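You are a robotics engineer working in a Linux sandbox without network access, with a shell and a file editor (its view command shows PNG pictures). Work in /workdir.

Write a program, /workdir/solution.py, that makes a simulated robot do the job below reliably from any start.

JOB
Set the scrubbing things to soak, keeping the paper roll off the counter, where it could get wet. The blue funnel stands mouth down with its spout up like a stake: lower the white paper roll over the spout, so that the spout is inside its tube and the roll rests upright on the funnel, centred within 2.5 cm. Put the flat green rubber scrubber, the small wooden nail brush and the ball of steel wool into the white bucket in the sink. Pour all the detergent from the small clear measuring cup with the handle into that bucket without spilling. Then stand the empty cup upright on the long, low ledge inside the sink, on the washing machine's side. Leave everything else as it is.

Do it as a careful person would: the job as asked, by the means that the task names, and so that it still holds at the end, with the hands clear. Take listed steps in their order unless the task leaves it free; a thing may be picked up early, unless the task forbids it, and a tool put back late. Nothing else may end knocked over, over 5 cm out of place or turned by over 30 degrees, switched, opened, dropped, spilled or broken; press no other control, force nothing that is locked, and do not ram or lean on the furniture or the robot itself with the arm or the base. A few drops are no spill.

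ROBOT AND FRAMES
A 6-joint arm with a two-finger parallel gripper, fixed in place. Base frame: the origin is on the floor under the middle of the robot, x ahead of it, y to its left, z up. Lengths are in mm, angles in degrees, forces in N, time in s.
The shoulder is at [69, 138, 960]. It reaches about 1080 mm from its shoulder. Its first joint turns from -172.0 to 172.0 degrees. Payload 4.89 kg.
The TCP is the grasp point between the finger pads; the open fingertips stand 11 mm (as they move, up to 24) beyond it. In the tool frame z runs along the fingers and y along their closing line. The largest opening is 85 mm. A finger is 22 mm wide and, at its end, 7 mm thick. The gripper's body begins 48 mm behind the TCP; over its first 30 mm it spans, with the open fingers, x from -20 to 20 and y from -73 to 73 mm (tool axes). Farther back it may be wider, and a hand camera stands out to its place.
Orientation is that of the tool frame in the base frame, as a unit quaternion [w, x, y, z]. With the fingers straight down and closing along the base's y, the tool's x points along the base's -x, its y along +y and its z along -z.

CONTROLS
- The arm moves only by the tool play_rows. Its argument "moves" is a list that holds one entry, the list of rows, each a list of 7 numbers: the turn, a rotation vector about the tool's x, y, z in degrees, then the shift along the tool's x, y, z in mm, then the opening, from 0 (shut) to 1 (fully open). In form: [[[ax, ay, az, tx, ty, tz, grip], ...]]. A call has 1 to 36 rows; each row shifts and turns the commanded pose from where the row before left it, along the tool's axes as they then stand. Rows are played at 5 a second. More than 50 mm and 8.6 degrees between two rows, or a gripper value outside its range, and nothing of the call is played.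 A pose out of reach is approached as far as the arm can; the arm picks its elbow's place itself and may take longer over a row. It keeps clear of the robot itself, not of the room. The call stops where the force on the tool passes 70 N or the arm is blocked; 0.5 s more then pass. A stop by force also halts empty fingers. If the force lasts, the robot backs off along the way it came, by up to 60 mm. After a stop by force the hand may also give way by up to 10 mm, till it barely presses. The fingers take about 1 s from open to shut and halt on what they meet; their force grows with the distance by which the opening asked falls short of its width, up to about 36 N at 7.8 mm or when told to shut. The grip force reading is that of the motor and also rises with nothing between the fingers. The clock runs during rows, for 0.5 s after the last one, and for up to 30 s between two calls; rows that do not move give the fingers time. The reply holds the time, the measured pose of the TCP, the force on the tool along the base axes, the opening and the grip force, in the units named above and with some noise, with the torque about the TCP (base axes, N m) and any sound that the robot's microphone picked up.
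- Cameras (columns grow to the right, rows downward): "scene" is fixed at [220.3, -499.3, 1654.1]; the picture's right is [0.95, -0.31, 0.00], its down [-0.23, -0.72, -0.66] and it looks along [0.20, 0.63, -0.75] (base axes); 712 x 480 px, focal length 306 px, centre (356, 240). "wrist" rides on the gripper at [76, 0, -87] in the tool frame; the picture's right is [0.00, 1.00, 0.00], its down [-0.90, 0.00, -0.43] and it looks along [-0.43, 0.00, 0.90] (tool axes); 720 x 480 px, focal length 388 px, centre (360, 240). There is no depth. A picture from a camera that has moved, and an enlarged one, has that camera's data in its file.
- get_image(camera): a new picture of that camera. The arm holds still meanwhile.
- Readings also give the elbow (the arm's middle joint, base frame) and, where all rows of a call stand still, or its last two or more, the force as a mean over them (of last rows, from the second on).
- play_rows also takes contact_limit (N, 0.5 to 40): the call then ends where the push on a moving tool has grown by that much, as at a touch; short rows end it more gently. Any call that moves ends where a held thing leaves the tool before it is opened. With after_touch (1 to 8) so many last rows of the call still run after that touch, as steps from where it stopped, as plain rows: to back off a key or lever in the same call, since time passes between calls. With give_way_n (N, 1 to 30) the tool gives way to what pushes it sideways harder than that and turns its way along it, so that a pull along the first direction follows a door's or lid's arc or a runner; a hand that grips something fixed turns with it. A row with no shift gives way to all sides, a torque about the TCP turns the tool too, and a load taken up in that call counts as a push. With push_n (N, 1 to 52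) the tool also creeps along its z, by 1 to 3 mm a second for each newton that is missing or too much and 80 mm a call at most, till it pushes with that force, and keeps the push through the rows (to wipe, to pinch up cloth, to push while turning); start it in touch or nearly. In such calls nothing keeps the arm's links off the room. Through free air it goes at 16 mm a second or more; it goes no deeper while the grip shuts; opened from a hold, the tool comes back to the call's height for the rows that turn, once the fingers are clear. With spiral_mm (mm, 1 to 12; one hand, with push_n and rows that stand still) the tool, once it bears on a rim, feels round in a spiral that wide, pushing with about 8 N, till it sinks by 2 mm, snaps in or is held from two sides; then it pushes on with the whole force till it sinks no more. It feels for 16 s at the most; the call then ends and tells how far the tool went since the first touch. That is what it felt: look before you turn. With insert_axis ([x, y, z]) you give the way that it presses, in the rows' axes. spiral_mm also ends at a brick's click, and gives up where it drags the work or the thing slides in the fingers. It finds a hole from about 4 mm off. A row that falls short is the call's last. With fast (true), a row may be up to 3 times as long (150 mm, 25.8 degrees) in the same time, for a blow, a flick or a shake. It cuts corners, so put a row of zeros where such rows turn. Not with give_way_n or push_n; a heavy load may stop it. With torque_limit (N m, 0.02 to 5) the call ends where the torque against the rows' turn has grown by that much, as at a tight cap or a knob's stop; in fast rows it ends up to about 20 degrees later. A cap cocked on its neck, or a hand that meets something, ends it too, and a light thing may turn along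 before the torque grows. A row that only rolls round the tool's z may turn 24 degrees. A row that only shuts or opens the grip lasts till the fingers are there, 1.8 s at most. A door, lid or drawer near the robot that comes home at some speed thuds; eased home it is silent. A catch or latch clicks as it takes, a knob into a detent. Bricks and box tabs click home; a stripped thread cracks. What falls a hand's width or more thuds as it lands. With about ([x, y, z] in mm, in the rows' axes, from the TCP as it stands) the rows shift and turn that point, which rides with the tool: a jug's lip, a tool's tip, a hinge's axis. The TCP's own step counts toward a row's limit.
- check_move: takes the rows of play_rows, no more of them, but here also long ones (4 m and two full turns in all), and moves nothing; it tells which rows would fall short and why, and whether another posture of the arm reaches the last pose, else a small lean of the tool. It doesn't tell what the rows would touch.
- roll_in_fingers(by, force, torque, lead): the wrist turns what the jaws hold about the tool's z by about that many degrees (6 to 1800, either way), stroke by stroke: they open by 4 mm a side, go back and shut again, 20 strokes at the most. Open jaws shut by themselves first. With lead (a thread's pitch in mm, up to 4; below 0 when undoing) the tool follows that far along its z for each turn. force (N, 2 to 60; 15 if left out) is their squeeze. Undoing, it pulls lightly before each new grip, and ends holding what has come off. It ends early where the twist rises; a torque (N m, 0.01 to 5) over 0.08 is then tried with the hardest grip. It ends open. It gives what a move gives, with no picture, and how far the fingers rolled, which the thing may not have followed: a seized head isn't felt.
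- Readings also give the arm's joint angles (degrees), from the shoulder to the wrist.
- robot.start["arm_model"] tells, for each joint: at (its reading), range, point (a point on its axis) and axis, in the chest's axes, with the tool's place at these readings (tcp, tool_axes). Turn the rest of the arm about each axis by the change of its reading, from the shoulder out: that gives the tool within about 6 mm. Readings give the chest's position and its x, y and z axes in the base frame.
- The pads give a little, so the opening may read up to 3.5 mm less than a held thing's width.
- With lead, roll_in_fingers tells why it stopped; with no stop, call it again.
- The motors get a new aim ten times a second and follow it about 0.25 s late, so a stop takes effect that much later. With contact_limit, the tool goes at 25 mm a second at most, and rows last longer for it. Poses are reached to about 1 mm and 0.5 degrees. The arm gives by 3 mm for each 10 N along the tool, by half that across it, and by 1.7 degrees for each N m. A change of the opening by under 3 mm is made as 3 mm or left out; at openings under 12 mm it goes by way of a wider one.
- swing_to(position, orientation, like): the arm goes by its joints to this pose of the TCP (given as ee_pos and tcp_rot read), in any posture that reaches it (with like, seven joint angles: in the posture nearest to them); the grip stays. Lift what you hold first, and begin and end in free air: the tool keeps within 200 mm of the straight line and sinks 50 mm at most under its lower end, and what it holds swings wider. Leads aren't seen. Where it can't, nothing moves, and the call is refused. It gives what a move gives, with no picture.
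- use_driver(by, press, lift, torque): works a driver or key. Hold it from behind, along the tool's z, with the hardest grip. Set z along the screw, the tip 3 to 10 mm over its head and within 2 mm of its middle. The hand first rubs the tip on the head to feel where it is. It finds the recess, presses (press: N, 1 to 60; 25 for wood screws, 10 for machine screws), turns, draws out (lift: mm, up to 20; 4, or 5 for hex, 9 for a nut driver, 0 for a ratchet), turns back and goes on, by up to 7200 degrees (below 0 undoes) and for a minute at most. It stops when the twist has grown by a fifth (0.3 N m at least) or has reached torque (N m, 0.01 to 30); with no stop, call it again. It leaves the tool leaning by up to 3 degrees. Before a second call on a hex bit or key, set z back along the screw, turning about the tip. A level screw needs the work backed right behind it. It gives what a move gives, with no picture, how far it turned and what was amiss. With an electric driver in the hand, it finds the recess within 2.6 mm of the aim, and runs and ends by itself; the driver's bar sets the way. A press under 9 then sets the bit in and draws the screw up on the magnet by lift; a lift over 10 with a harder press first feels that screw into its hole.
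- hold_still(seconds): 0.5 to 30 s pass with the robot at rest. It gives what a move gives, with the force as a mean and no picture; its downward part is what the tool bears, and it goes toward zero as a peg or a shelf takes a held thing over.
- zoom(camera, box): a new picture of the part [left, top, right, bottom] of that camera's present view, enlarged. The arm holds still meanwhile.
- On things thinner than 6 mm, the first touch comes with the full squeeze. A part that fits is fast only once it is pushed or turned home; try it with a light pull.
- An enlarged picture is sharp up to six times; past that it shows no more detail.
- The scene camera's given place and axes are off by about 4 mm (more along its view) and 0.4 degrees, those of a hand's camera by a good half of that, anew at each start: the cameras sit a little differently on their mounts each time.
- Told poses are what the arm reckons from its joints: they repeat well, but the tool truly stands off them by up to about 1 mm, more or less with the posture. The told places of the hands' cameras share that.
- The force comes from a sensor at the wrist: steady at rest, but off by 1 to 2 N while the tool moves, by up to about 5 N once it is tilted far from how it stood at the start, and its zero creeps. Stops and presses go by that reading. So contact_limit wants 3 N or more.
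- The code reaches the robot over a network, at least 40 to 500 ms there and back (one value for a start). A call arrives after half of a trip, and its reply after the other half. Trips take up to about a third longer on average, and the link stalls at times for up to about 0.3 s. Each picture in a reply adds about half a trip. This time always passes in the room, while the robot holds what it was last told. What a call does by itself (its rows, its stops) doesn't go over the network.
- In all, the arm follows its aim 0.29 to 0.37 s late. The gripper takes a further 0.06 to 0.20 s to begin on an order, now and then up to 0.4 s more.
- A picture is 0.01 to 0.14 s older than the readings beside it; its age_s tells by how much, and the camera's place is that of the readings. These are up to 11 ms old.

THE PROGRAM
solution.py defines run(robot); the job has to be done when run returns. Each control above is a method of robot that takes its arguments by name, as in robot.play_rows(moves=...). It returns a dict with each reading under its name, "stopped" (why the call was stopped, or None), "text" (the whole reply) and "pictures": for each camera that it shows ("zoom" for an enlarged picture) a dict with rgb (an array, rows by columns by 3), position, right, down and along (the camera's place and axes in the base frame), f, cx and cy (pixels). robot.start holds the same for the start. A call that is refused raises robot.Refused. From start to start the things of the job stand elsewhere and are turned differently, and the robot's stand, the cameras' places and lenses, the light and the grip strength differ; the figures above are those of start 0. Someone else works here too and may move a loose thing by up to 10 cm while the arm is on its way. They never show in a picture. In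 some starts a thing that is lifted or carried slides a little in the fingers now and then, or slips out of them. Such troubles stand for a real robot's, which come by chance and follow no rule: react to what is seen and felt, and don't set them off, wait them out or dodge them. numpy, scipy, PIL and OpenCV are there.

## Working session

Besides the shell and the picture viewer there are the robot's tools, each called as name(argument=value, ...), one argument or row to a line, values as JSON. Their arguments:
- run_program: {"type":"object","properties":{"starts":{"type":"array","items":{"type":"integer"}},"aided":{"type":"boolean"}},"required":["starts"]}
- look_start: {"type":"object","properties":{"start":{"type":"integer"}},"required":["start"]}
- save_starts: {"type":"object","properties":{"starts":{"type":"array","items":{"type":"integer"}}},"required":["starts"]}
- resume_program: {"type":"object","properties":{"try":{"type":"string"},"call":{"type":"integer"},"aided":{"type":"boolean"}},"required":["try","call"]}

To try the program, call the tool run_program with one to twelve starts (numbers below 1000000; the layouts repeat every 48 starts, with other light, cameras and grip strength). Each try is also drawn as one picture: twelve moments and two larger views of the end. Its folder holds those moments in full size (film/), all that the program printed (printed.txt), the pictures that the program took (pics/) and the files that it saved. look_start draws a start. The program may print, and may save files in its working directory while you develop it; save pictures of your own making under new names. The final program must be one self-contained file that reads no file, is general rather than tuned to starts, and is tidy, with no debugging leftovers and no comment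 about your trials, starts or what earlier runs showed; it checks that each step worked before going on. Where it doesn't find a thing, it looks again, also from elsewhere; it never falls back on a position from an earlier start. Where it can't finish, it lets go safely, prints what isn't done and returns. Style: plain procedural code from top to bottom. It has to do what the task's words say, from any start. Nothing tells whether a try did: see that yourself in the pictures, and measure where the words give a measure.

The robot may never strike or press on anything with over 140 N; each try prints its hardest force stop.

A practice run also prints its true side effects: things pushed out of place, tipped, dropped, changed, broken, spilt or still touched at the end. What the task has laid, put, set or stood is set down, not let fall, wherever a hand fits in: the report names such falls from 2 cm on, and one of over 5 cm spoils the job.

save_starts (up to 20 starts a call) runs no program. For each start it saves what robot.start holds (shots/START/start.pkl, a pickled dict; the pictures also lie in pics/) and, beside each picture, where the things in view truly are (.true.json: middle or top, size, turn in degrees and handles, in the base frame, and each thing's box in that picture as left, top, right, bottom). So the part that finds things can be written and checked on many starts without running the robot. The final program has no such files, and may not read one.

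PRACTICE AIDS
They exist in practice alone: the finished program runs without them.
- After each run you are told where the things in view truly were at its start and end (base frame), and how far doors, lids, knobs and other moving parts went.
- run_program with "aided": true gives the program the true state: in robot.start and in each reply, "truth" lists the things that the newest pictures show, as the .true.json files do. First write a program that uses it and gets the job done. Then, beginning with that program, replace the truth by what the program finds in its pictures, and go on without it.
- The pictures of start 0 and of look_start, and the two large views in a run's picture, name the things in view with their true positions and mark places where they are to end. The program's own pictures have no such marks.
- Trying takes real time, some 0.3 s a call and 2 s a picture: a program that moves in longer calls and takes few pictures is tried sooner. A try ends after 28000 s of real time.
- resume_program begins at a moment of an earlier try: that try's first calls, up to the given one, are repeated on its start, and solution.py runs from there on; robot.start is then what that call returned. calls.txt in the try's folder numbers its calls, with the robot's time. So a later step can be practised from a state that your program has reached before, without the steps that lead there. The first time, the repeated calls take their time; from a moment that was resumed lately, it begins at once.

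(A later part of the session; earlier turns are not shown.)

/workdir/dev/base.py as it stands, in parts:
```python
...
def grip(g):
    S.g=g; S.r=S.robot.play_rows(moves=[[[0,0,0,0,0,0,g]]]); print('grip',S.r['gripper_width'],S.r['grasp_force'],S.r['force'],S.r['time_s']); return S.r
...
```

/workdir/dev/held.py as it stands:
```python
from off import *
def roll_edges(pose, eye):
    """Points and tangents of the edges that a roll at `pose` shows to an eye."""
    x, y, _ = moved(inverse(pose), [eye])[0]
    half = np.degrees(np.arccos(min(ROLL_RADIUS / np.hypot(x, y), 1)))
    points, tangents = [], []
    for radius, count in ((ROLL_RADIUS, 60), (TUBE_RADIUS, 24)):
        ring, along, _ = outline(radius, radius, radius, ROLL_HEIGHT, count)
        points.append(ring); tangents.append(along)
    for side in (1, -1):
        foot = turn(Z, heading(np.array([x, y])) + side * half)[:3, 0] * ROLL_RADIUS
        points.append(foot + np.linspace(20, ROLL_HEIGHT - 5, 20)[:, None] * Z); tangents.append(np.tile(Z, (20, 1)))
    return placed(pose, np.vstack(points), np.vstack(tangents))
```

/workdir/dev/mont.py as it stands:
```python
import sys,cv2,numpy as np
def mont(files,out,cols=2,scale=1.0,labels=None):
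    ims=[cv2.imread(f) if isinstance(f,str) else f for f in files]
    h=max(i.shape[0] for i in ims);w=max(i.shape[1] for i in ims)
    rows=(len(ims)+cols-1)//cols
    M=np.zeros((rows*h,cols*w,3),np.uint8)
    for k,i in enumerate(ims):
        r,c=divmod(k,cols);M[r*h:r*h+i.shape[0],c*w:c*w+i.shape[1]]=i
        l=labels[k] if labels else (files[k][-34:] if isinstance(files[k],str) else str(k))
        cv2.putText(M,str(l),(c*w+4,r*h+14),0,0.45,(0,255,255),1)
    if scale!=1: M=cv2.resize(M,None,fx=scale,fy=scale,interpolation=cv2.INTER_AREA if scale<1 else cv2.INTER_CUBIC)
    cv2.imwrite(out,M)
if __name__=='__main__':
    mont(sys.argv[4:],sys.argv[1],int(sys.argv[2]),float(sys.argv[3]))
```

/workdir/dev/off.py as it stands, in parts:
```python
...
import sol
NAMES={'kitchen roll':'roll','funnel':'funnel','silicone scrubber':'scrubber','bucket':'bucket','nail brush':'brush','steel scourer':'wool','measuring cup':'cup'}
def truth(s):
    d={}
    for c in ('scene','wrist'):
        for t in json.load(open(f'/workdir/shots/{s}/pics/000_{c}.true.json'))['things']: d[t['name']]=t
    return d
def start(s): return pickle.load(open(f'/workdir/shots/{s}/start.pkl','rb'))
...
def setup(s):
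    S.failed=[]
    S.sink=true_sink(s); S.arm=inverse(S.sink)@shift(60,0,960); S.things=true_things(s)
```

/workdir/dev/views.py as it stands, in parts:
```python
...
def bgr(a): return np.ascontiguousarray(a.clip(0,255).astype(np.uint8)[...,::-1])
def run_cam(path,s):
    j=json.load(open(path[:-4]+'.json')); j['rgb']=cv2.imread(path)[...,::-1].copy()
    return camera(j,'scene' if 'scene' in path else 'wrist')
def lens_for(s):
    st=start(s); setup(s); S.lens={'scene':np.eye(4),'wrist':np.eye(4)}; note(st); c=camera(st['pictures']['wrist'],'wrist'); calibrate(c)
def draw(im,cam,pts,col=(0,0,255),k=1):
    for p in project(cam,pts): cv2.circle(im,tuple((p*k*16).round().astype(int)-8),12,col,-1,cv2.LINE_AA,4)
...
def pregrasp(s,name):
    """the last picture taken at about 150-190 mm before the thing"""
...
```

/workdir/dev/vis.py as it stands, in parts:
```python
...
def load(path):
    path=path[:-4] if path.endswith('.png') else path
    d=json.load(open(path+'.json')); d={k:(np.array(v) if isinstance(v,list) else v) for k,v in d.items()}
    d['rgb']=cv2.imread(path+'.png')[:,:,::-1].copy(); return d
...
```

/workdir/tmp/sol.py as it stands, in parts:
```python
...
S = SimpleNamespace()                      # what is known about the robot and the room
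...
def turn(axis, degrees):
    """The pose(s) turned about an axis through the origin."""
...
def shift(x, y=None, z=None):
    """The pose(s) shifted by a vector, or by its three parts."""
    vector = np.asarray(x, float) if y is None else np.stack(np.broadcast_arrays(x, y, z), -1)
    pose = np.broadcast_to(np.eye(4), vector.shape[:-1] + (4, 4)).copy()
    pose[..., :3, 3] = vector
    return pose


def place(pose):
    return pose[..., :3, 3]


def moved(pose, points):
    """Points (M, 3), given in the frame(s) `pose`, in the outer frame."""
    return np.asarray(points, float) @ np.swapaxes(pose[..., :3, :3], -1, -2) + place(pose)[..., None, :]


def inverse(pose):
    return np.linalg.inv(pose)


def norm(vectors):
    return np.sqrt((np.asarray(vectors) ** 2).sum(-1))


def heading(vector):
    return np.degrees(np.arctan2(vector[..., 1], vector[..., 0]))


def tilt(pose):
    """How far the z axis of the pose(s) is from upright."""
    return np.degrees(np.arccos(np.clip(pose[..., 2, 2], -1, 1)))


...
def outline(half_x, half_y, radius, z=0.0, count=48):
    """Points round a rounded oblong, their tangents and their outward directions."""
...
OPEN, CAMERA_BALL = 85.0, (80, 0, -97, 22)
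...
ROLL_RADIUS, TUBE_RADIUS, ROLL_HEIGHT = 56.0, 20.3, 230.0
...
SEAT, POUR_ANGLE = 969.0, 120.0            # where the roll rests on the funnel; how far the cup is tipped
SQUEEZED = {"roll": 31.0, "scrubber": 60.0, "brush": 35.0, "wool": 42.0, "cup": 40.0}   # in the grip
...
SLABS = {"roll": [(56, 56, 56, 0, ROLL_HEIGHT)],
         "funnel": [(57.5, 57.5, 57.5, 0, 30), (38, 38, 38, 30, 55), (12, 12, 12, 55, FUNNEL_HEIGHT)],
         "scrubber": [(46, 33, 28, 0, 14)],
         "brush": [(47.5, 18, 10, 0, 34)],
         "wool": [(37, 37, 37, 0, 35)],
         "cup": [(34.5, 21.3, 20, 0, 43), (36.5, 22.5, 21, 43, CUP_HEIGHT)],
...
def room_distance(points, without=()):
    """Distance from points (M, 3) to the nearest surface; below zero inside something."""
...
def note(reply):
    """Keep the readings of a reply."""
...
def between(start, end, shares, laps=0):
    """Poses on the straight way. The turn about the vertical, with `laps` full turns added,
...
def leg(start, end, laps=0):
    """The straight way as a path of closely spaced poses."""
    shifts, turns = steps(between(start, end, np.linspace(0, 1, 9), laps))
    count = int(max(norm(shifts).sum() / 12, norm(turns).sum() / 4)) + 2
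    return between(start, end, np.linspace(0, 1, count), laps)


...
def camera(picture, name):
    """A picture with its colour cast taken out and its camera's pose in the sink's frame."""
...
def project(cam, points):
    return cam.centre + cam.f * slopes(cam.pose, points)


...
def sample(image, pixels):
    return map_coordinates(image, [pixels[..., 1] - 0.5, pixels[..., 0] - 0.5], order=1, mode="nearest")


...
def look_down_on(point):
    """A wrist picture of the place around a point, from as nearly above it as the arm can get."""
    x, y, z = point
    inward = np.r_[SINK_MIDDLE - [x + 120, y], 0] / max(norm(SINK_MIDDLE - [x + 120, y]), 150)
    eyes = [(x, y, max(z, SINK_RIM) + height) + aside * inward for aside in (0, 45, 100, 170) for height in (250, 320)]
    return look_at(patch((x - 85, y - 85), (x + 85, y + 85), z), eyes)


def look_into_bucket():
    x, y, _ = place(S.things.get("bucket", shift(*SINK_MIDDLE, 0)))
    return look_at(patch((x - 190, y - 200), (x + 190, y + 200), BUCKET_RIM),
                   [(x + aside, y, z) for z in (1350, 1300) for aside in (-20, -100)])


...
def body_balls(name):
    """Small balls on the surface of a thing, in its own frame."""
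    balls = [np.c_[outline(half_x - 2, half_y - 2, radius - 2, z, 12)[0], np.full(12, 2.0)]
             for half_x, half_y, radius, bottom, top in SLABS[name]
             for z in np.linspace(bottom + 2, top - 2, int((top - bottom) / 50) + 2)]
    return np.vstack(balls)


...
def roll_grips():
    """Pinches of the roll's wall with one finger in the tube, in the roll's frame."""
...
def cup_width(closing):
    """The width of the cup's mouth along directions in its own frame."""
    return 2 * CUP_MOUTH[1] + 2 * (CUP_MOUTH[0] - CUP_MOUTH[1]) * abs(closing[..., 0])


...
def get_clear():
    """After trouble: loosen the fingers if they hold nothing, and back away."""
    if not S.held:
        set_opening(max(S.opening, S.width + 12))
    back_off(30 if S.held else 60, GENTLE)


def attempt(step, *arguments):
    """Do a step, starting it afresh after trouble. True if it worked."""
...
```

View /workdir/tmp/m.png

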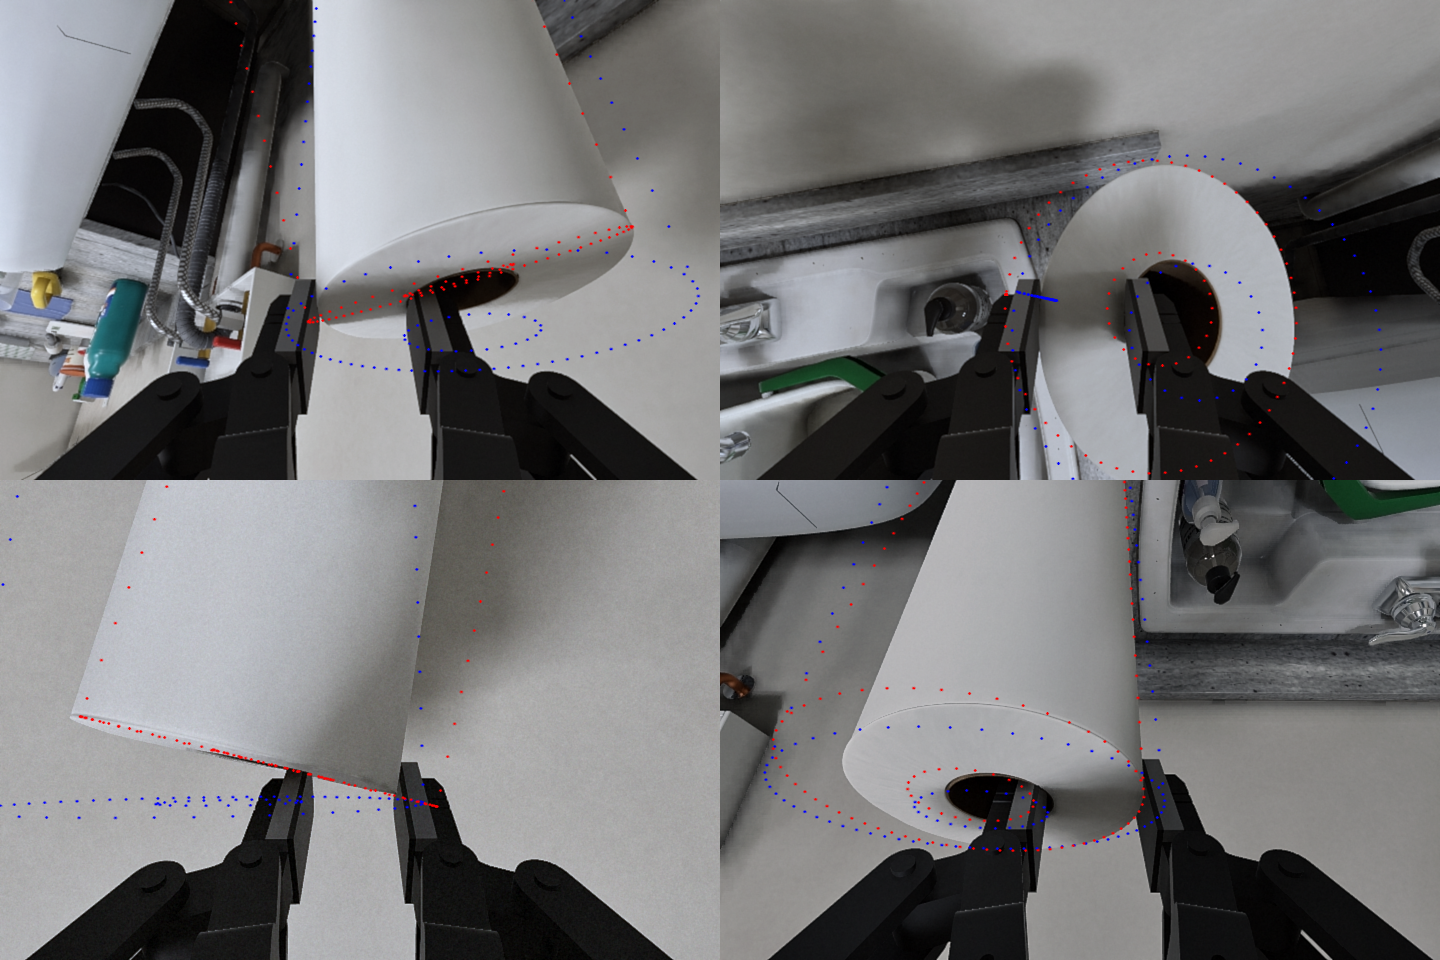

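```bash
cd /workdir; cat > dev/t27.py <<'E'
from views import *
from held import *
F={'033_start30':(30,[(318,298),(400,233),(480,210),(570,202),(633,232),(600,275),(380,338),(335,330)],[(408,297),(490,268),(519,279),(490,301)],[(313,5),(315,150),(316,250),(537,3),(580,108),(620,200)]),
 '034_start30':(30,[(1165,165),(1245,203),(1294,320),(1270,260),(1075,220),(1041,300),(1055,410)],[(1172,260),(1210,280),(1221,322),(1145,272)],[]),
 '035_start15':(15,[(71,716),(396,793),(200,745),(300,768)],[(190,749),(300,773)],[(145,483),(108,600),(75,705),(442,483),(422,630),(403,760)]),
 '036_start9':(9,[(842,762),(880,715),(960,702),(1060,718),(1120,755),(1141,795),(1100,838),(900,822)],[(947,790),(990,775),(1053,805),(970,815)],[(950,483),(900,605),(850,735),(1133,483),(1137,630),(1141,760)])}
ims=[];OUT={}
for k,(r,(s,rim,tube,sides)) in enumerate(F.items()):
    off=np.array([720*(k%2),480*(k//2)])
    rep,pic,tr=pickle.load(open(f'/workdir/runs/{r}/held.pkl','rb'))
    lens_for(s); note(rep); cam=camera(pic,'wrist')
    c=moved(inverse(S.sink),[tr[0]['centre']])[0]
    G=roll_grips().grips
    noms=S.pose@inverse(G)
    i=np.argmin(tilt(noms)*10+norm(moved(noms,[[0,0,115]])[:,0]-c)); grip,nom=G[i],noms[i]
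    pinch=np.r_[place(grip)[:2],ROLL_HEIGHT]
    def pose(x): return nom@shift(pinch+x[:3])@turn(X,x[3])@turn(Y,x[4])@shift(-pinch)
    eye=place(cam.pose)
    def res(x):
        P=pose(x);o=[]
        for R,pts in ((56,rim),(20.3,tube)):
            px=project(cam,moved(P,outline(R,R,R,230,1500)[0]))
            o+=[norm(px-(np.array(p)-off)).min() for p in pts]
        e=project(cam,roll_edges(P,eye)[0][84:]).reshape(2,20,2)
        for p in sides:
            d=e[:,-1]-e[:,0]; q=np.array(p)-off-e[:,0]
            o.append((abs(d[:,0]*q[:,1]-d[:,1]*q[:,0])/norm(d)).min())
        return np.array(o)
    f=min((least_squares(res,np.array([a,0,-10,0,b],float),diff_step=None,x_scale=5,loss='soft_l1') for a in (-15,0,15) for b in (-8,8)),key=lambda f:f.cost); x=f.x
    P=pose(x); OUT[r]=(nom,grip,P)
    print(r,'lean',round(180-tilt(grip)),'x',x,'rms',res(x).std().round(1),'centre err',moved(P,[[0,0,115]])[0]-c,'tilt',tilt(P).round(1),tr[0]['tilt'],'f',cam.f, 'truth in nom',moved(inverse(nom),[c])[0]-[0,0,115], 'TCP',place(grip))
    im=bgr(cam.rgb);draw(im,cam,roll_edges(P,eye)[0]); ims.append(im)
pickle.dump(OUT,open('/workdir/tmp/heldtrue.pkl','wb'))
cv2.imwrite('/workdir/tmp/m.png',np.vstack([np.hstack(ims[:2]),np.hstack(ims[2:])]))
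E
cd dev; time OMP_NUM_THREADS=1 python3 t27.py
```

```text
033_start30 lean 35 x [ 17.4   5.7 -19.9  -3.5   1.1] rms 3.7 centre err [ 18.  -12.9 -10.7] tilt 3.7 6 f 387.5 truth in nom [ -6.3  -6.8 -11.1] TCP [ -6.3 -34.6 236.1]
034_start30 lean 35 x [ -3.7   5.2 -10.  -26.3   5.8] rms 3.4 centre err [16.7 31.9  1.8] tilt 27.2 9 f 387.5 truth in nom [ -4.3 -14.5 -13.9] TCP [  6.3 -34.6 236.1]
035_start15 lean 55 x [27.6 -4.4 -7.3 10.2 -1.6] rms 2.4 centre err [22.8 -3.5 -1.2] tilt 10.3 11 f 387.5 truth in nom [  8.   20.  -10.3] TCP [ -7.2  35.4 238.7]
036_start9 lean 35 x [ 24.1  -0.6 -12.1   2.6  -7.3] rms 4.3 centre err [29.3  1.  -9.8] tilt 7.5 4 f 387.5 truth in nom [ 9.3  3.5 -2.1] TCP [ -6.3  34.6 236.1]
real	0m10.878s
user	0m10.505s
sys	0m0.206s
```

```bash
cd /workdir; cat > dev/t28.py <<'E'
from views import *
from held import *
ims=[]
for s in (0,7,2,4):
    f=pregrasp(s,'roll')[0]; cam=run_cam(f,s)
    im=bgr(cam.rgb);draw(im,cam,roll_edges(S.things['roll'],place(cam.pose))[0]); ims.append(im); print(f,truth(s)['kitchen roll'])
cv2.imwrite('/workdir/tmp/m.png',np.vstack([np.hstack(ims[:2]),np.hstack(ims[2:])]))
E
cd dev; time OMP_NUM_THREADS=1 python3 t28.py
```

```text
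/workdir/runs/014_start0/pics/007_wrist.png {'name': 'kitchen roll', 'centre': [451.0, -331.0, 1029.0], 'size': [112.0, 112.0, 230.0], 'yaw': 13.0, 'tilt': 0, 'foot_top_z': [914.0, 1144.0], 'box': [0, 144, 59, 247]}
/workdir/runs/014_start7/pics/007_wrist.png {'name': 'kitchen roll', 'centre': [546.0, -352.0, 1029.0], 'size': [112.0, 112.0, 230.0], 'yaw': 35.0, 'tilt': 0, 'foot_top_z': [914.0, 1144.0], 'box': [0, 152, 189, 381]}
/workdir/runs/020_start2/pics/011_wrist.png {'name': 'kitchen roll', 'centre': [414.0, -481.0, 1029.0], 'size': [112.0, 112.0, 230.0], 'yaw': 47.0, 'tilt': 0, 'foot_top_z': [914.0, 1144.0], 'box': [24, 177, 237, 367]}
/workdir/runs/020_start4/pics/012_wrist.png {'name': 'kitchen roll', 'centre': [630.0, -44.0, 1029.0], 'size': [112.0, 112.0, 230.0], 'yaw': -168.0, 'tilt': 0, 'foot_top_z': [914.0, 1144.0], 'box': [97, 229, 280, 441]}
real	0m1.438s
user	0m1.221s
sys	0m0.176s
```

View /workdir/tmp/m.png

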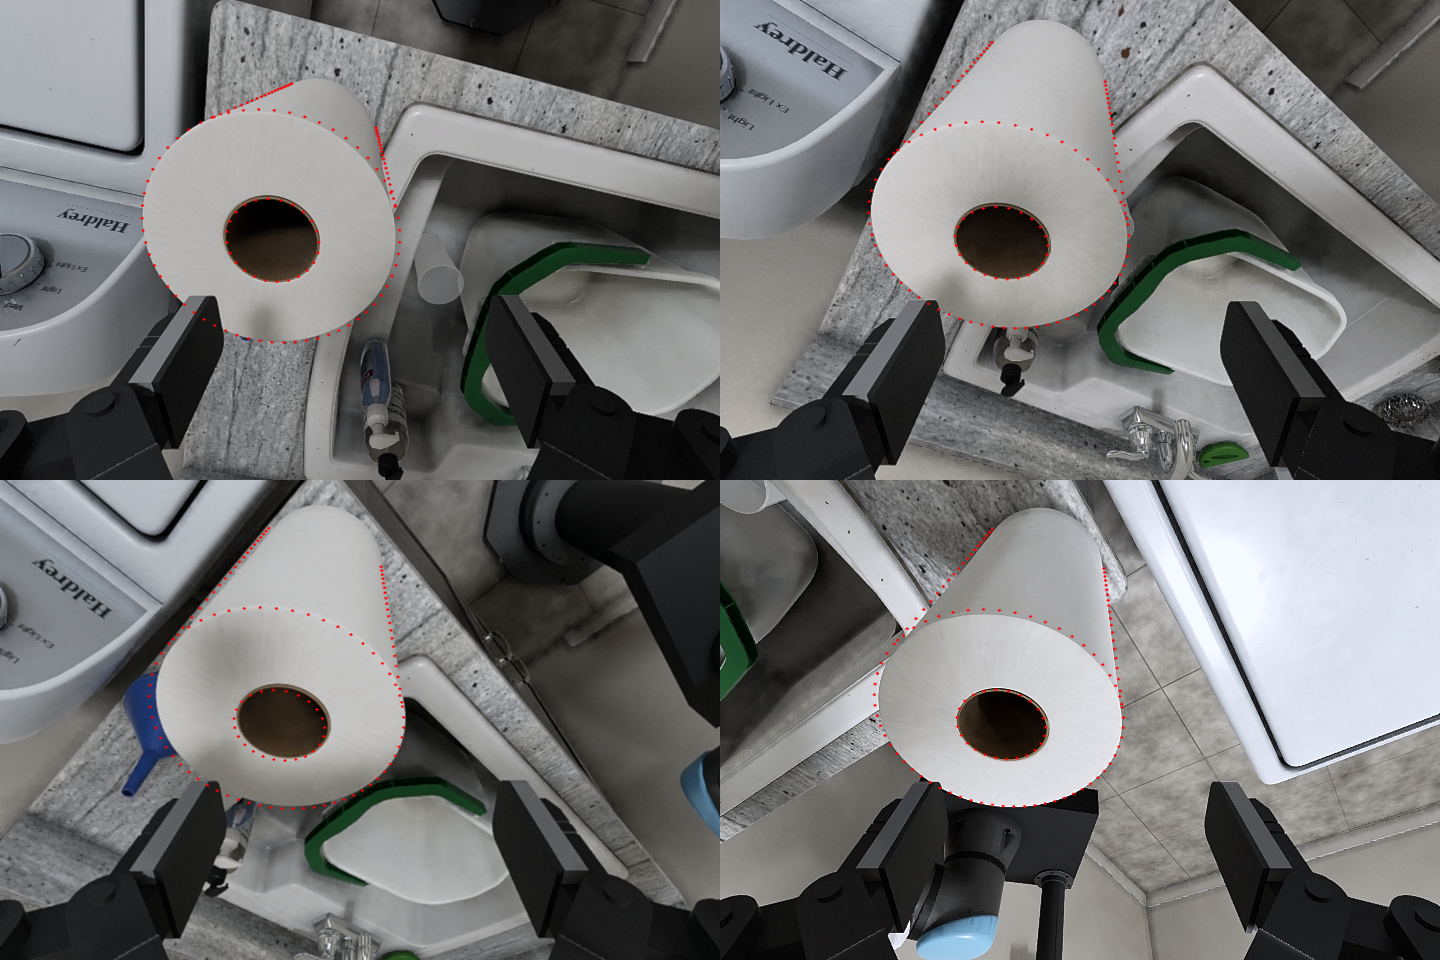

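```bash
cd /workdir; cat > dev/t27.py <<'E'
from views import *
from held import *
F={'033_start30':(30,[(318,298),(400,233),(480,210),(570,202),(633,232),(600,275),(380,338),(335,330)],[(408,297),(490,268),(519,279),(490,301)],[(313,5),(315,150),(316,250),(537,3),(580,108),(620,200)]),
 '034_start30':(30,[(1165,165),(1245,203),(1294,320),(1282,260),(1075,220),(1041,310),(1055,410)],[(1172,260),(1210,280),(1221,322),(1145,272)],[]),
 '035_start15':(15,[(71,716),(396,793),(200,745),(300,768)],[(190,749),(300,773)],[(145,483),(108,600),(75,705),(442,483),(422,630),(403,760)]),
 '036_start9':(9,[(842,762),(880,715),(960,702),(1060,718),(1120,755),(1141,795),(1100,838),(900,822)],[(947,790),(990,775),(1053,805),(970,815)],[(950,483),(900,605),(850,735),(1133,483),(1137,630),(1141,760)])}
ims=[];OUT={}
for k,(r,(s,rim,tube,sides)) in enumerate(F.items()):
    off=np.array([720*(k%2),480*(k//2)])
    rep,pic,tr=pickle.load(open(f'/workdir/runs/{r}/held.pkl','rb'))
    lens_for(s); note(rep); cam=camera(pic,'wrist')
    c=moved(inverse(S.sink),[tr[0]['centre']])[0]
    G=roll_grips().grips
    noms=S.pose@inverse(G)
    i=np.argmin(tilt(noms)*10+norm(moved(noms,[[0,0,115]])[:,0]-c)); grip,nom=G[i],noms[i]
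    pinch=np.r_[place(grip)[:2],ROLL_HEIGHT]
    def pose(x): return nom@shift(pinch+x[:3])@turn(X,x[3])@turn(Y,x[4])@shift(-pinch)
    def vis(x): return pose(x)@shift(pinch)@np.diag([1+x[6]/100,1+x[5]/100,1,1])@shift(-pinch)
    eye=place(cam.pose)
    def res(x):
        P=vis(x);o=[]
        for R,pts in ((55,rim),(20.3,tube)):
            px=project(cam,moved(P,outline(R,R,R,230,1500)[0]))
            o+=[norm(px-(np.array(p)-off)).min() for p in pts]
        e=project(cam,roll_edges(P,eye)[0][84:]).reshape(2,20,2)
        for p in sides:
            d=e[:,-1]-e[:,0]; q=np.array(p)-off-e[:,0]
            o.append((abs(d[:,0]*q[:,1]-d[:,1]*q[:,0])/norm(d)).min())
        return np.r_[o,x[6]*W]
    for W in (10,0.05):
      f=min((least_squares(res,np.array([a,0,-10,0,b,-15,0],float),diff_step=None,x_scale=5,loss='soft_l1') for a in (-8,8) for b in (-5,5)),key=lambda f:f.cost); x=f.x
      P=pose(x); OUT[r]=(nom,grip,P)
      print(r,'lean',round(180-tilt(grip)),'x',x,'rms',res(x).std().round(1),'fit centre',moved(inverse(nom)@P,[[0,0,115]])[0]-[0,0,115],'tilt',tilt(P).round(1),tr[0]['tilt'], 'truth',moved(inverse(nom),[c])[0]-[0,0,115],'w',S.width)
    im=bgr(cam.rgb);draw(im,cam,roll_edges(vis(x),eye)[0]); ims.append(im)
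pickle.dump(OUT,open('/workdir/tmp/heldtrue.pkl','wb'))
cv2.imwrite('/workdir/tmp/m.png',np.vstack([np.hstack(ims[:2]),np.hstack(ims[2:])]))
E
cd dev; sed -i 's/ROLL_RADIUS/55/g' held.py; time OMP_NUM_THREADS=1 python3 t27.py
```

```text
033_start30 lean 35 x [ -3.6   4.2  -9.6  -4.2   3.6 -20.1   0. ] rms 2.2 fit centre [-10.9  -4.3 -12. ] tilt 5.5 6 truth [ -6.3  -6.8 -11.1] w 30.8
033_start30 lean 35 x [ -0.3   4.3 -10.9  -4.2   3.7 -17.8   3.4] rms 2.2 fit centre [ -7.6  -4.2 -13.3] tilt 5.5 6 truth [ -6.3  -6.8 -11.1] w 30.8
034_start30 lean 35 x [ -2.6   3.4  -8.  -11.    0.6 -16.2  -0. ] rms 1.3 fit centre [ -3.9 -19.3 -12.4] tilt 11.3 9 truth [ -4.3 -14.5 -13.9] w 29.2
034_start30 lean 35 x [ -2.8   3.4  -8.9 -11.2   1.  -15.6  -0.1] rms 1.3 fit centre [ -4.9 -19.5 -13.2] tilt 11.5 9 truth [ -4.3 -14.5 -13.9] w 29.2
035_start15 lean 55 x [39.6 -4.4 -7.6 10.  -1.8 13.   0. ] rms 2.6 fit centre [ 43.2  16.  -11.7] tilt 10.1 11 truth [  8.   20.  -10.3] w 27.9
035_start15 lean 55 x [ 11.9  -3.1  -6.9  10.4  -1.4 -10.3  -7.4] rms 2.2 fit centre [ 14.8  18.3 -11.2] tilt 10.5 11 truth [  8.   20.  -10.3] w 27.9
036_start9 lean 35 x [  0.5  -1.1  -2.9   1.8  -3.1 -20.1   0. ] rms 1.9 fit centre [ 6.7  2.6 -3.4] tilt 3.4 4 truth [ 9.3  3.5 -2.1] w 31.2
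036_start9 lean 35 x [  0.8  -1.1  -3.    1.8  -3.1 -20.    0.4] rms 2.0 fit centre [ 6.9  2.5 -3.5] tilt 3.4 4 truth [ 9.3  3.5 -2.1] w 31.2
real	2m1.137s
user	1m58.999s
sys	0m0.296s
```

View /workdir/tmp/m.png

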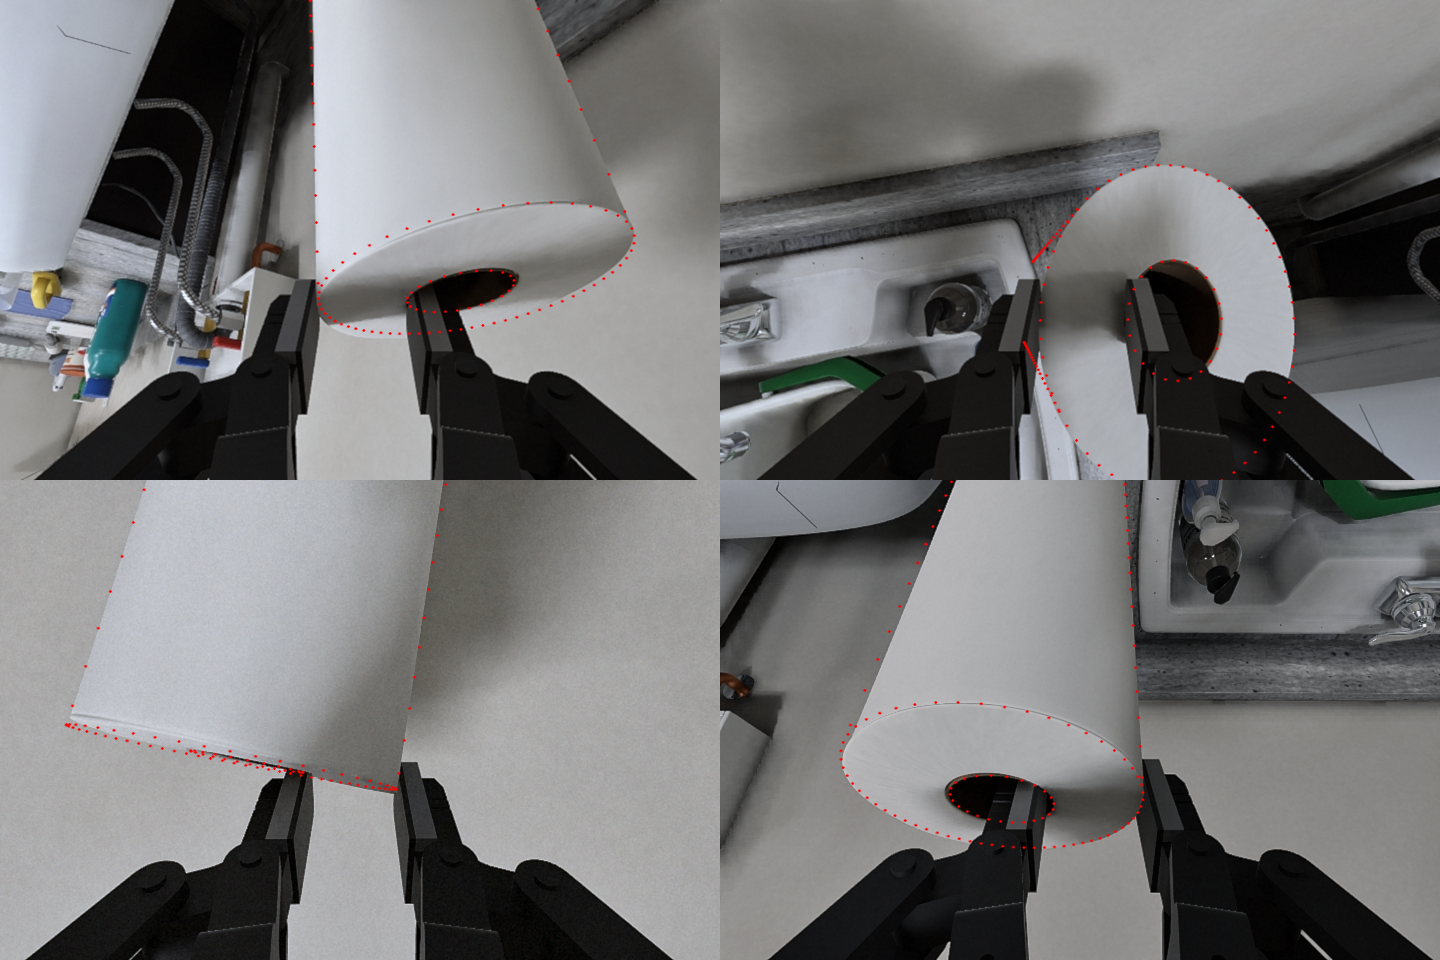

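```bash
cd /workdir; cat > dev/held.py <<'E'
from off import *
PAPER=55.0
def roll_edges(eye):
    """The edges that the roll shows to an eye in its frame: points, tangents."""
    rim, tube = outline(PAPER, PAPER, PAPER, ROLL_HEIGHT, 72), outline(*[TUBE_RADIUS] * 3, ROLL_HEIGHT, 28)
    half = np.degrees(np.arccos(min(PAPER / norm(eye[:2]), 1)))
    feet = turn(Z, heading(eye) + np.array([half, -half]))[:, :3, 0] * PAPER
    sides = (feet[:, None] + np.linspace(20, ROLL_HEIGHT - 3, 30)[:, None] * Z).reshape(-1, 3)[:60 * (half > 25)]
    points, tangents = np.vstack([rim[0], tube[0], sides]), np.vstack([rim[1], tube[1], np.tile(Z, (len(sides), 1))])
    shown = (eye[2] > ROLL_HEIGHT + 15) | (points[:, :2] @ eye[:2] > PAPER ** 2 - 1)
    return points[shown], tangents[shown]

def fit_held(cam, grip, seed=0, mode='tool'):
    pinch = np.r_[place(grip)[:2], ROLL_HEIGHT]
    low, high = np.array([-10, -6, -16, -15, -10, 0.77]), np.array([10, 6, 3, 15, 10, 0.85])
    def in_hand(x):
        return inverse(grip) @ shift(pinch + x[:, :3]) @ turn(X, x[:, 3]) @ turn(Y, x[:, 4]) @ shift(-pinch)
    def squashed(x):
        if mode=='tool':
            return S.pose @ (in_hand(x) * np.c_[x[:, 5] ** 0, x[:, 5], x[:, 5] ** 0, x[:, 5] ** 0][..., None])
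        return S.pose @ in_hand(x) @ shift(pinch) @ (np.eye(4) * np.c_[x[:, 5] ** 0, x[:, 5], x[:, 5] ** 0, x[:, 5] ** 0][..., None]) @ shift(-pinch)
    random = np.random.default_rng(seed)
    x, best = random.uniform(low, high, (6000, 6)), (low + high) / 2
    for blur, spread in ((5, 0.1), (4, 0.07), (3, 0.05), (2, 0.03), (1.5, 0.02), (1.2, 0.01), (1.2, 0)):
        points, tangents = roll_edges(moved(inverse(squashed(best[None])[0]), place(cam.pose)[None])[0])
        poses = squashed(x)
        pixels = project(cam, moved(poses, points))
        along = project(cam, moved(poses, points + 0.1 * tangents)) - pixels
        down, right = (blur * sample(part, pixels) for part in np.gradient(gaussian_filter(cam.light, blur)))
        across = (right * along[..., 1] - down * along[..., 0]) / norm(along)
        lengthwise = (right * along[..., 0] + down * along[..., 1]) / norm(along)
        sharp = np.tanh((abs(across) - 2 * abs(lengthwise)).clip(0) / 0.02)
        inside = ((pixels > 2) & (pixels < np.array(cam.rgb.shape[1::-1]) - 2)).all(-1)
        score = (sharp * inside).sum(1)
        top = x[np.argsort(-score)[:40]]
        best, share = top[0], score.max() / inside[score.argmax()].sum()
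        x = (np.repeat(top, 50, 0) + spread * (high - low) * random.normal(size=(2000, 6))).clip(low, high)
    return best, share, in_hand(best[None])[0], moved(squashed(best[None])[0], points)
E
cat > dev/t26.py <<'E'
from views import *
from held import *
F={'033_start30':30,'034_start30':30,'035_start15':15,'036_start9':9}
ims=[]
for r,s in F.items():
    rep,pic,tr=pickle.load(open(f'/workdir/runs/{r}/held.pkl','rb'))
    lens_for(s); note(rep); cam=camera(pic,'wrist')
    c=moved(inverse(S.sink),[tr[0]['centre']])[0]
    G=roll_grips().grips
    noms=S.pose@inverse(G)
    i=np.argmin(tilt(noms)*10+norm(moved(noms,[[0,0,115]])[:,0]-c)); grip,nom=G[i],noms[i]
    for mode in ('roll','tool'):
      for seed in (0,1):
        t=time.time(); x,share,H,pts=fit_held(cam,grip,seed,mode); P=S.pose@H
        print(r,mode,x[:5],round(x[5],2),round(share,2),'centre err',moved(inverse(nom)@P,[[0,0,115]])[0]-moved(inverse(nom),[c])[0],'tilt',tilt(P).round(1),tr[0]['tilt'],round(time.time()-t,1))
    im=bgr(cam.rgb); draw(im,cam,pts); ims.append(im)
cv2.imwrite('/workdir/tmp/m.png',np.vstack([np.hstack(ims[:2]),np.hstack(ims[2:])]))
E
cd dev; time OMP_NUM_THREADS=1 python3 t26.py
```

```text
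033_start30 roll [  1.6   6.  -12.2  -5.5   4.3] 0.84 0.64 centre err [-0.8  1.6 -3.9] tilt 6.9 6 0.7
033_start30 roll [  1.6   6.  -12.3  -5.5   4.3] 0.84 0.63 centre err [-0.8  1.6 -4.1] tilt 6.9 6 0.7
033_start30 tool [-3.2  5.2 -7.6 -5.4  3.1] 0.81 0.74 centre err [-3.2  0.9  0.6] tilt 6.3 6 0.7
033_start30 tool [-6.   4.8 -6.5 -5.3  3.2] 0.78 0.75 centre err [-6.1  0.7  1.7] tilt 6.2 6 0.8
034_start30 roll [ -1.5   2.4 -11.   -5.7   3.6] 0.81 0.74 centre err [-4.4  5.5  0.7] tilt 7.0 9 0.5
034_start30 roll [ -1.7   2.5 -11.1  -7.2   2.5] 0.83 0.72 centre err [-2.3  2.4 -0.2] tilt 7.9 9 0.5
034_start30 tool [ -1.5   3.  -10.8  -3.6   3. ] 0.8 0.74 centre err [-3.1 10.3  1.7] tilt 4.9 9 0.5
034_start30 tool [ -1.6   3.2 -11.1  -5.8   3.2] 0.82 0.74 centre err [-3.7  5.9  0.4] tilt 6.9 9 0.5
035_start15 roll [ 8.1 -3.3 -5.1 10.6 -1.8] 0.84 0.75 centre err [ 3.7 -1.6  0.9] tilt 10.6 11 0.5
035_start15 roll [ 8.7 -3.3 -5.1 10.6 -1.6] 0.85 0.75 centre err [ 4.  -1.6  0.9] tilt 10.6 11 0.5
035_start15 tool [ 7.7 -3.3 -5.4 12.1 -0.7] 0.82 0.84 centre err [1.1 1.5 0.1] tilt 12.0 11 0.5
035_start15 tool [ 7.8 -3.1 -5.  11.7 -1.3] 0.83 0.84 centre err [2.4 0.8 0.7] tilt 11.7 11 0.4
036_start9 roll [ 6.6 -0.8 -5.2  1.7 -4.7] 0.85 0.8 centre err [ 6.7 -0.8 -3.1] tilt 4.8 4 0.7
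036_start9 roll [ 6.2 -0.6 -5.   1.7 -4.7] 0.85 0.8 centre err [ 6.2 -0.7 -2.9] tilt 4.8 4 0.7
036_start9 tool [ 6.4 -0.7 -5.1  1.6 -4.8] 0.85 0.77 centre err [ 6.8 -0.9 -2.9] tilt 4.9 4 0.8
036_start9 tool [ 6.5 -0.6 -5.   1.7 -4.7] 0.85 0.77 centre err [ 6.5 -0.8 -3. ] tilt 4.8 4 0.7
real	0m11.181s
user	0m10.489s
sys	0m0.462s
```

View /workdir/tmp/m.png

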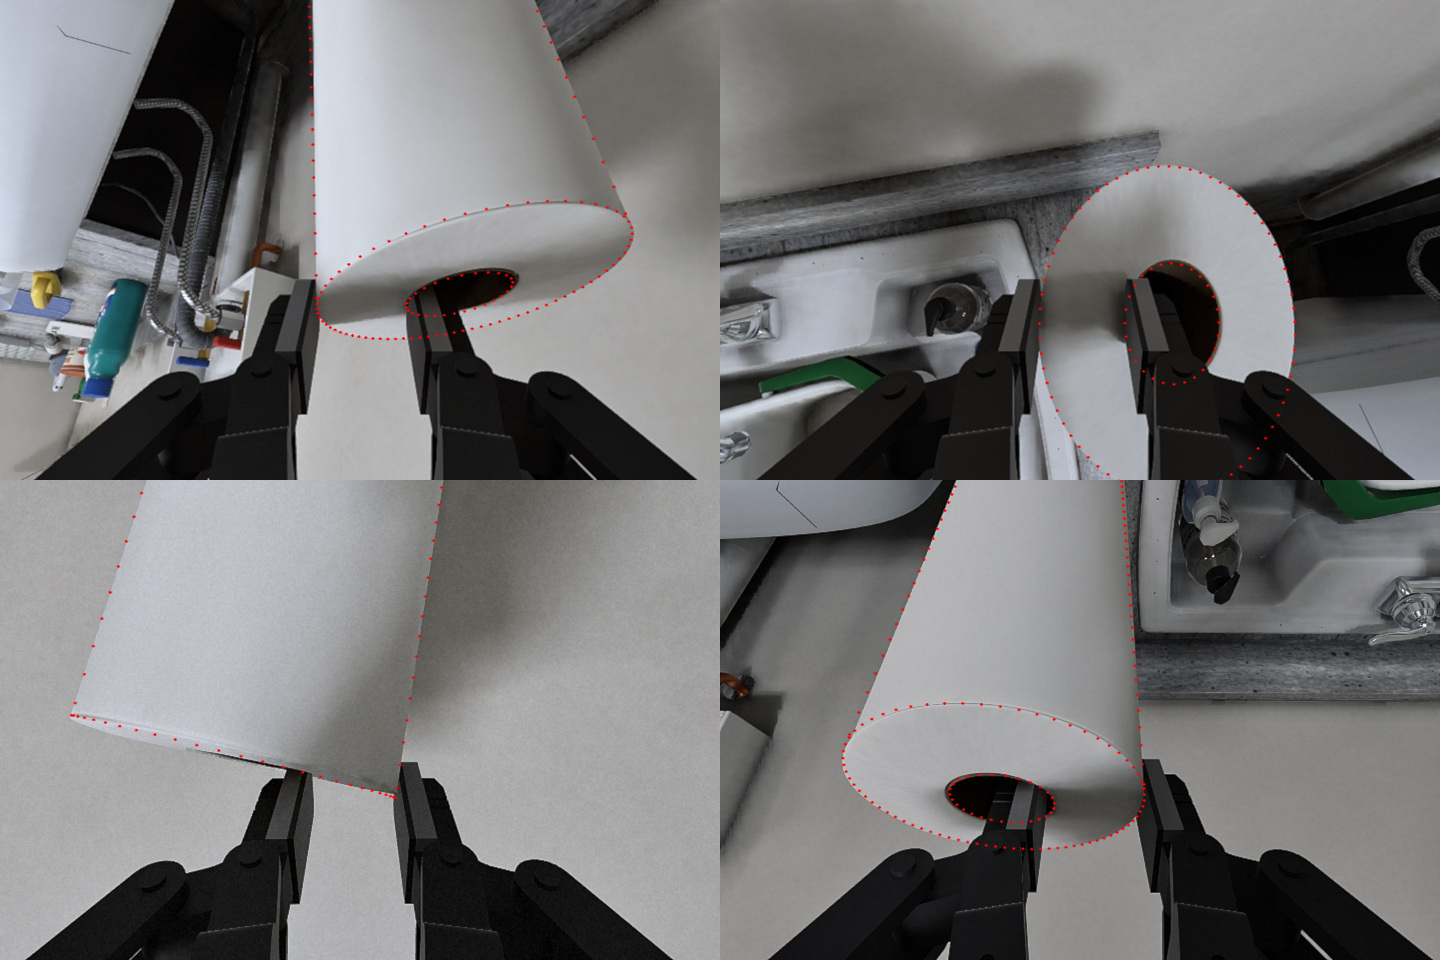

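```bash
cd /workdir; cat dev/calls.py dev/pics.py; python3 dev/calls.py 031_start15 38 110 | cut -c1-150
```

```text
import sys
L=[l.split() for l in open(f'/workdir/runs/{sys.argv[1]}/calls.txt') if l[0].isdigit()]
a,b=int(sys.argv[2]),int(sys.argv[3])
print(' '.join('%s:%s@%.0f'%(l[0],l[3][0],float(l[1])) for l in L if a<=int(l[0])<=b))
import sys,glob,cv2,os
from mont import mont
fs=sorted(glob.glob(f'/workdir/runs/{sys.argv[1]}/pics/*.png')); a,b=int(sys.argv[2]),int(sys.argv[3])
fs=fs[a:b]; print([os.path.basename(f)[:-4] for f in fs])
mont([cv2.resize(cv2.imread(f),(720,480)) for f in fs],'/workdir/tmp/m.png',int(sys.argv[4]) if len(sys.argv)>4 else 3,float(sys.argv[5]) if len(sys.argv)>5 else .65)
38:p@94 39:p@96 40:c@96 41:p@101 42:p@107 43:g@108 44:c@109 45:p@112 46:g@112 47:c@114 48:p@121 49:g@121 50:c@122 51:p@126 52:g@126 53:c@128 54:p@132 
```

```bash
cd /workdir; tail -3 runs/031_start15/calls.txt; wc -l runs/031_start15/calls.txt; ls runs/031_start15/pics/*.png | wc -l; cd dev; python3 pics.py 031_start15 8 20 4 .5
```

```text
269 654.2 s get_image
270 654.8 s check_move
271 659.9 s play_rows
271 runs/031_start15/calls.txt
63
['025_wrist', '036_scene', '058_wrist', '061_wrist', '066_wrist', '069_wrist', '073_wrist', '077_wrist', '080_wrist', '084_wrist', '087_wrist', '091_wrist']
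```

View /workdir/tmp/m.png

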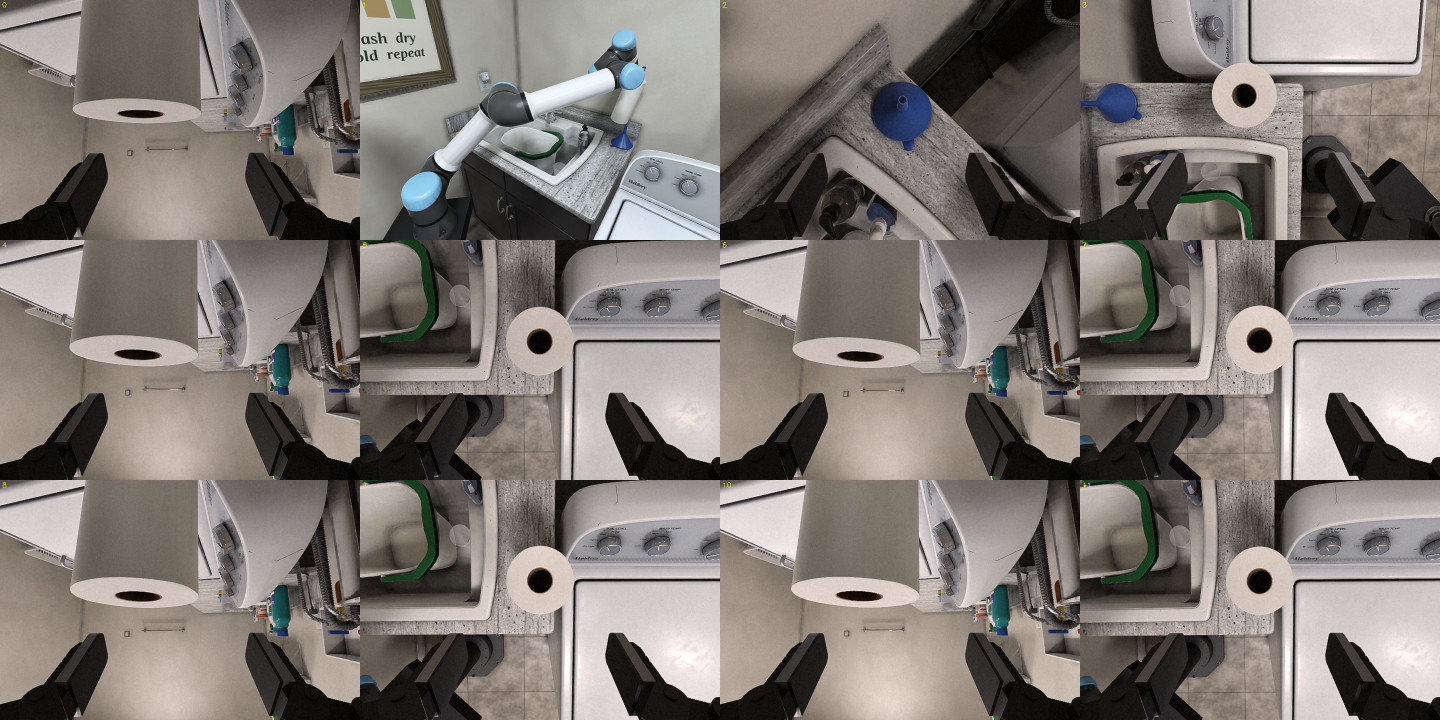

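```bash
cd /workdir; cat dev/t8.py; cat > dev/dry.py <<'E'
"""planning only: python3 dry.py seed start..."""
from off import *
import io,contextlib
seed=int(sys.argv[1])
class Refused(Exception): pass
TRACK={}
def play(poses,**o):
    S.pose=poses[-1].copy(); TRACK['rows']+=len(poses); return {'stopped':None}
def feel(goal,limit=4,step=4):
    if S.held:
        for p in leg(S.pose,goal)[1:] if 0 else between(S.pose,goal,np.linspace(0,1,60)):
            S.pose=p
            low=moved(p,S.load[:,:3]); floor=SEAT+2 if S.held=='roll' and norm(low.mean(0)[:2]-place(S.things['funnel'])[:2])<30 else None
            if floor and low[:,2].min()<floor or not floor and room_distance(low,SLABS).min()<2: break
        return True
    S.pose=goal; return S.opening==0
def set_opening(o):
    S.opening=float(np.clip(o,0,OPEN)); S.width=S.opening if o>0 else SQUEEZED.get(TRACK['name'],0)+ (0 if TRACK['name']!='cup' else 0); return S.width
_take=sol.take
def take(name,*a):
    TRACK['name']=name; r=_take(name,*a)
    if name=='cup': S.width=cup_width(S.grip[:3,1])-4
    return r
def draw_out(name):
    _draw(name); pose=S.things[name]; S.things[name]=shift(*(place(S.pose)[:2]-place(pose)[:2]),0)@pose; print('drawn')
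_draw=sol.draw_out
def find(name):
    top = SLABS[name][-1][4] * Z
    try: look_down_on(place(S.things[name])+top)
    except NoWay: print('cannot look at',name)
def stands():
    look_down_on(place(S.things['cup'])+86*Z); return True
for k,v in dict(play=play,feel=feel,set_opening=set_opening,take=take,draw_out=draw_out,pause=lambda s:None,arm_agrees=lambda p:True,snap=lambda *a:None,
    notice=lambda *a:True,notice_changes=lambda *a:False,has_moved=lambda n:False,find=find,cup_stands=stands,log=lambda *a:None,
    trace_roll=lambda cam,pose,*a,**k:(pose,1.0),
    spot=lambda cam,name,pose,*a:(pose,0.0 if name=='cup' else 1.0)).items(): setattr(sol,k,v)
def scatter(rng):
    for name in rng.permutation(['funnel','roll','scrubber','brush','wool','cup'])[:3]:
        for _ in range(60):
            a=rng.uniform(0,7); P=shift(*(rng.uniform(40,100)*np.array([np.cos(a),np.sin(a)])),0)@S.things[name]@turn(Z,rng.uniform(-20,20))
            b=moved(P,body_balls(name)[:,:3]); foot=b[b[:,2]<P[2,3]+3]
            if room_distance(b+5*Z,(name,)).min()>4 and (room_distance(foot-5*Z,SLABS)<3).mean()>.7: S.things[name]=P; break
for s in map(int,sys.argv[2:]):
    t=time.time(); setup(s); st=start(s); S.robot=SimpleNamespace(Refused=Refused); S.opening=S.width=OPEN; S.held=S.load=None; S.placed=set(); S.poured=False
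    S.lens={'wrist':np.eye(4)}; note(st); S.mount=inverse(S.pose)@camera(st['pictures']['wrist'],'wrist').pose; TRACK['rows']=0
    if seed: scatter(np.random.default_rng(seed*100+s))
    start_things=dict(S.things)
    out=io.StringIO()
    with contextlib.redirect_stdout(out):
        look_into_bucket()
        for st in ((stand_roll,),(soak,'scrubber'),(soak,'brush'),(soak,'wool'),(pour,),(stand_cup,)):
            if not attempt(*st): print('FAILED',st[0].__name__,*st[1:],place(start_things[st[1] if st[1:] else 'roll' if st[0] is stand_roll else 'cup']))
    txt=out.getvalue().replace('trouble: ','').strip().replace('\n','; ')
    print(seed,s,'rows',TRACK['rows'],'cpu',round(time.time()-t),txt,flush=True)
E
cd dev; OMP_NUM_THREADS=1 timeout 500 python3 dry.py 0 9 15 30
```

```text
from off import *
S.pose=None
for s in map(int,sys.argv[1:]) if len(sys.argv)>1 else range(36):
    setup(s); S.placed=set(); t=time.time(); out=[str(s)]
    def show(name,choice,later=None):
        ways,cost,grips,op=plan_grasp(name,choice,later); i=cost.argmin()
        if not np.isfinite(cost[i]): out.append(name+' NONE!!!'); return None
        g=crowding(ways[i],op[i],None,('roll',)*(name=='roll'))[0].min()
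        out.append('%s c%.1f g%.0f t%.0f'%(name[:3],cost[i],g,180-tilt(ways[i,-1]))); return grips[i]
    g=show('roll',roll_grips(),lambda grip: funnel_ways(grip)[1].min())
    S.things['berth']=S.things['roll']=shift(*place(S.things['funnel'])[:2],SEAT)
    for n,w in (('scrubber',60),('brush',36),('wool',45)):
        g=show(n,flat_grips(n))
        del S.things[n]
        if g is None: continue
        S.held=n;S.grip=g;S.load=load_for(n,g);S.width=w
        ways,cost=bucket_ways(); i=cost.argmin(); out[-1]+=' b%.0f'%cost[i]; S.things[n]=ways[i,-1]@inverse(g); S.placed.add(n)
    g=show('cup',cup_grips(),lambda grip: pouring_ways(grip)[1].min() + ledge_ways(grip)[1].min())
    if g is not None: out[-1]+=' y%.0f p%.1f l%.1f'%(np.degrees(np.arccos(abs(g[0,1]))),pouring_ways(g)[1].min(),ledge_ways(g)[1].min())
    print(' | '.join(out),'%.0fs'%(time.time()-t),flush=True)
0 9 rows 773 cpu 12 
0 15 rows 722 cpu 15 
0 30 rows 869 cpu 15 drawn
```

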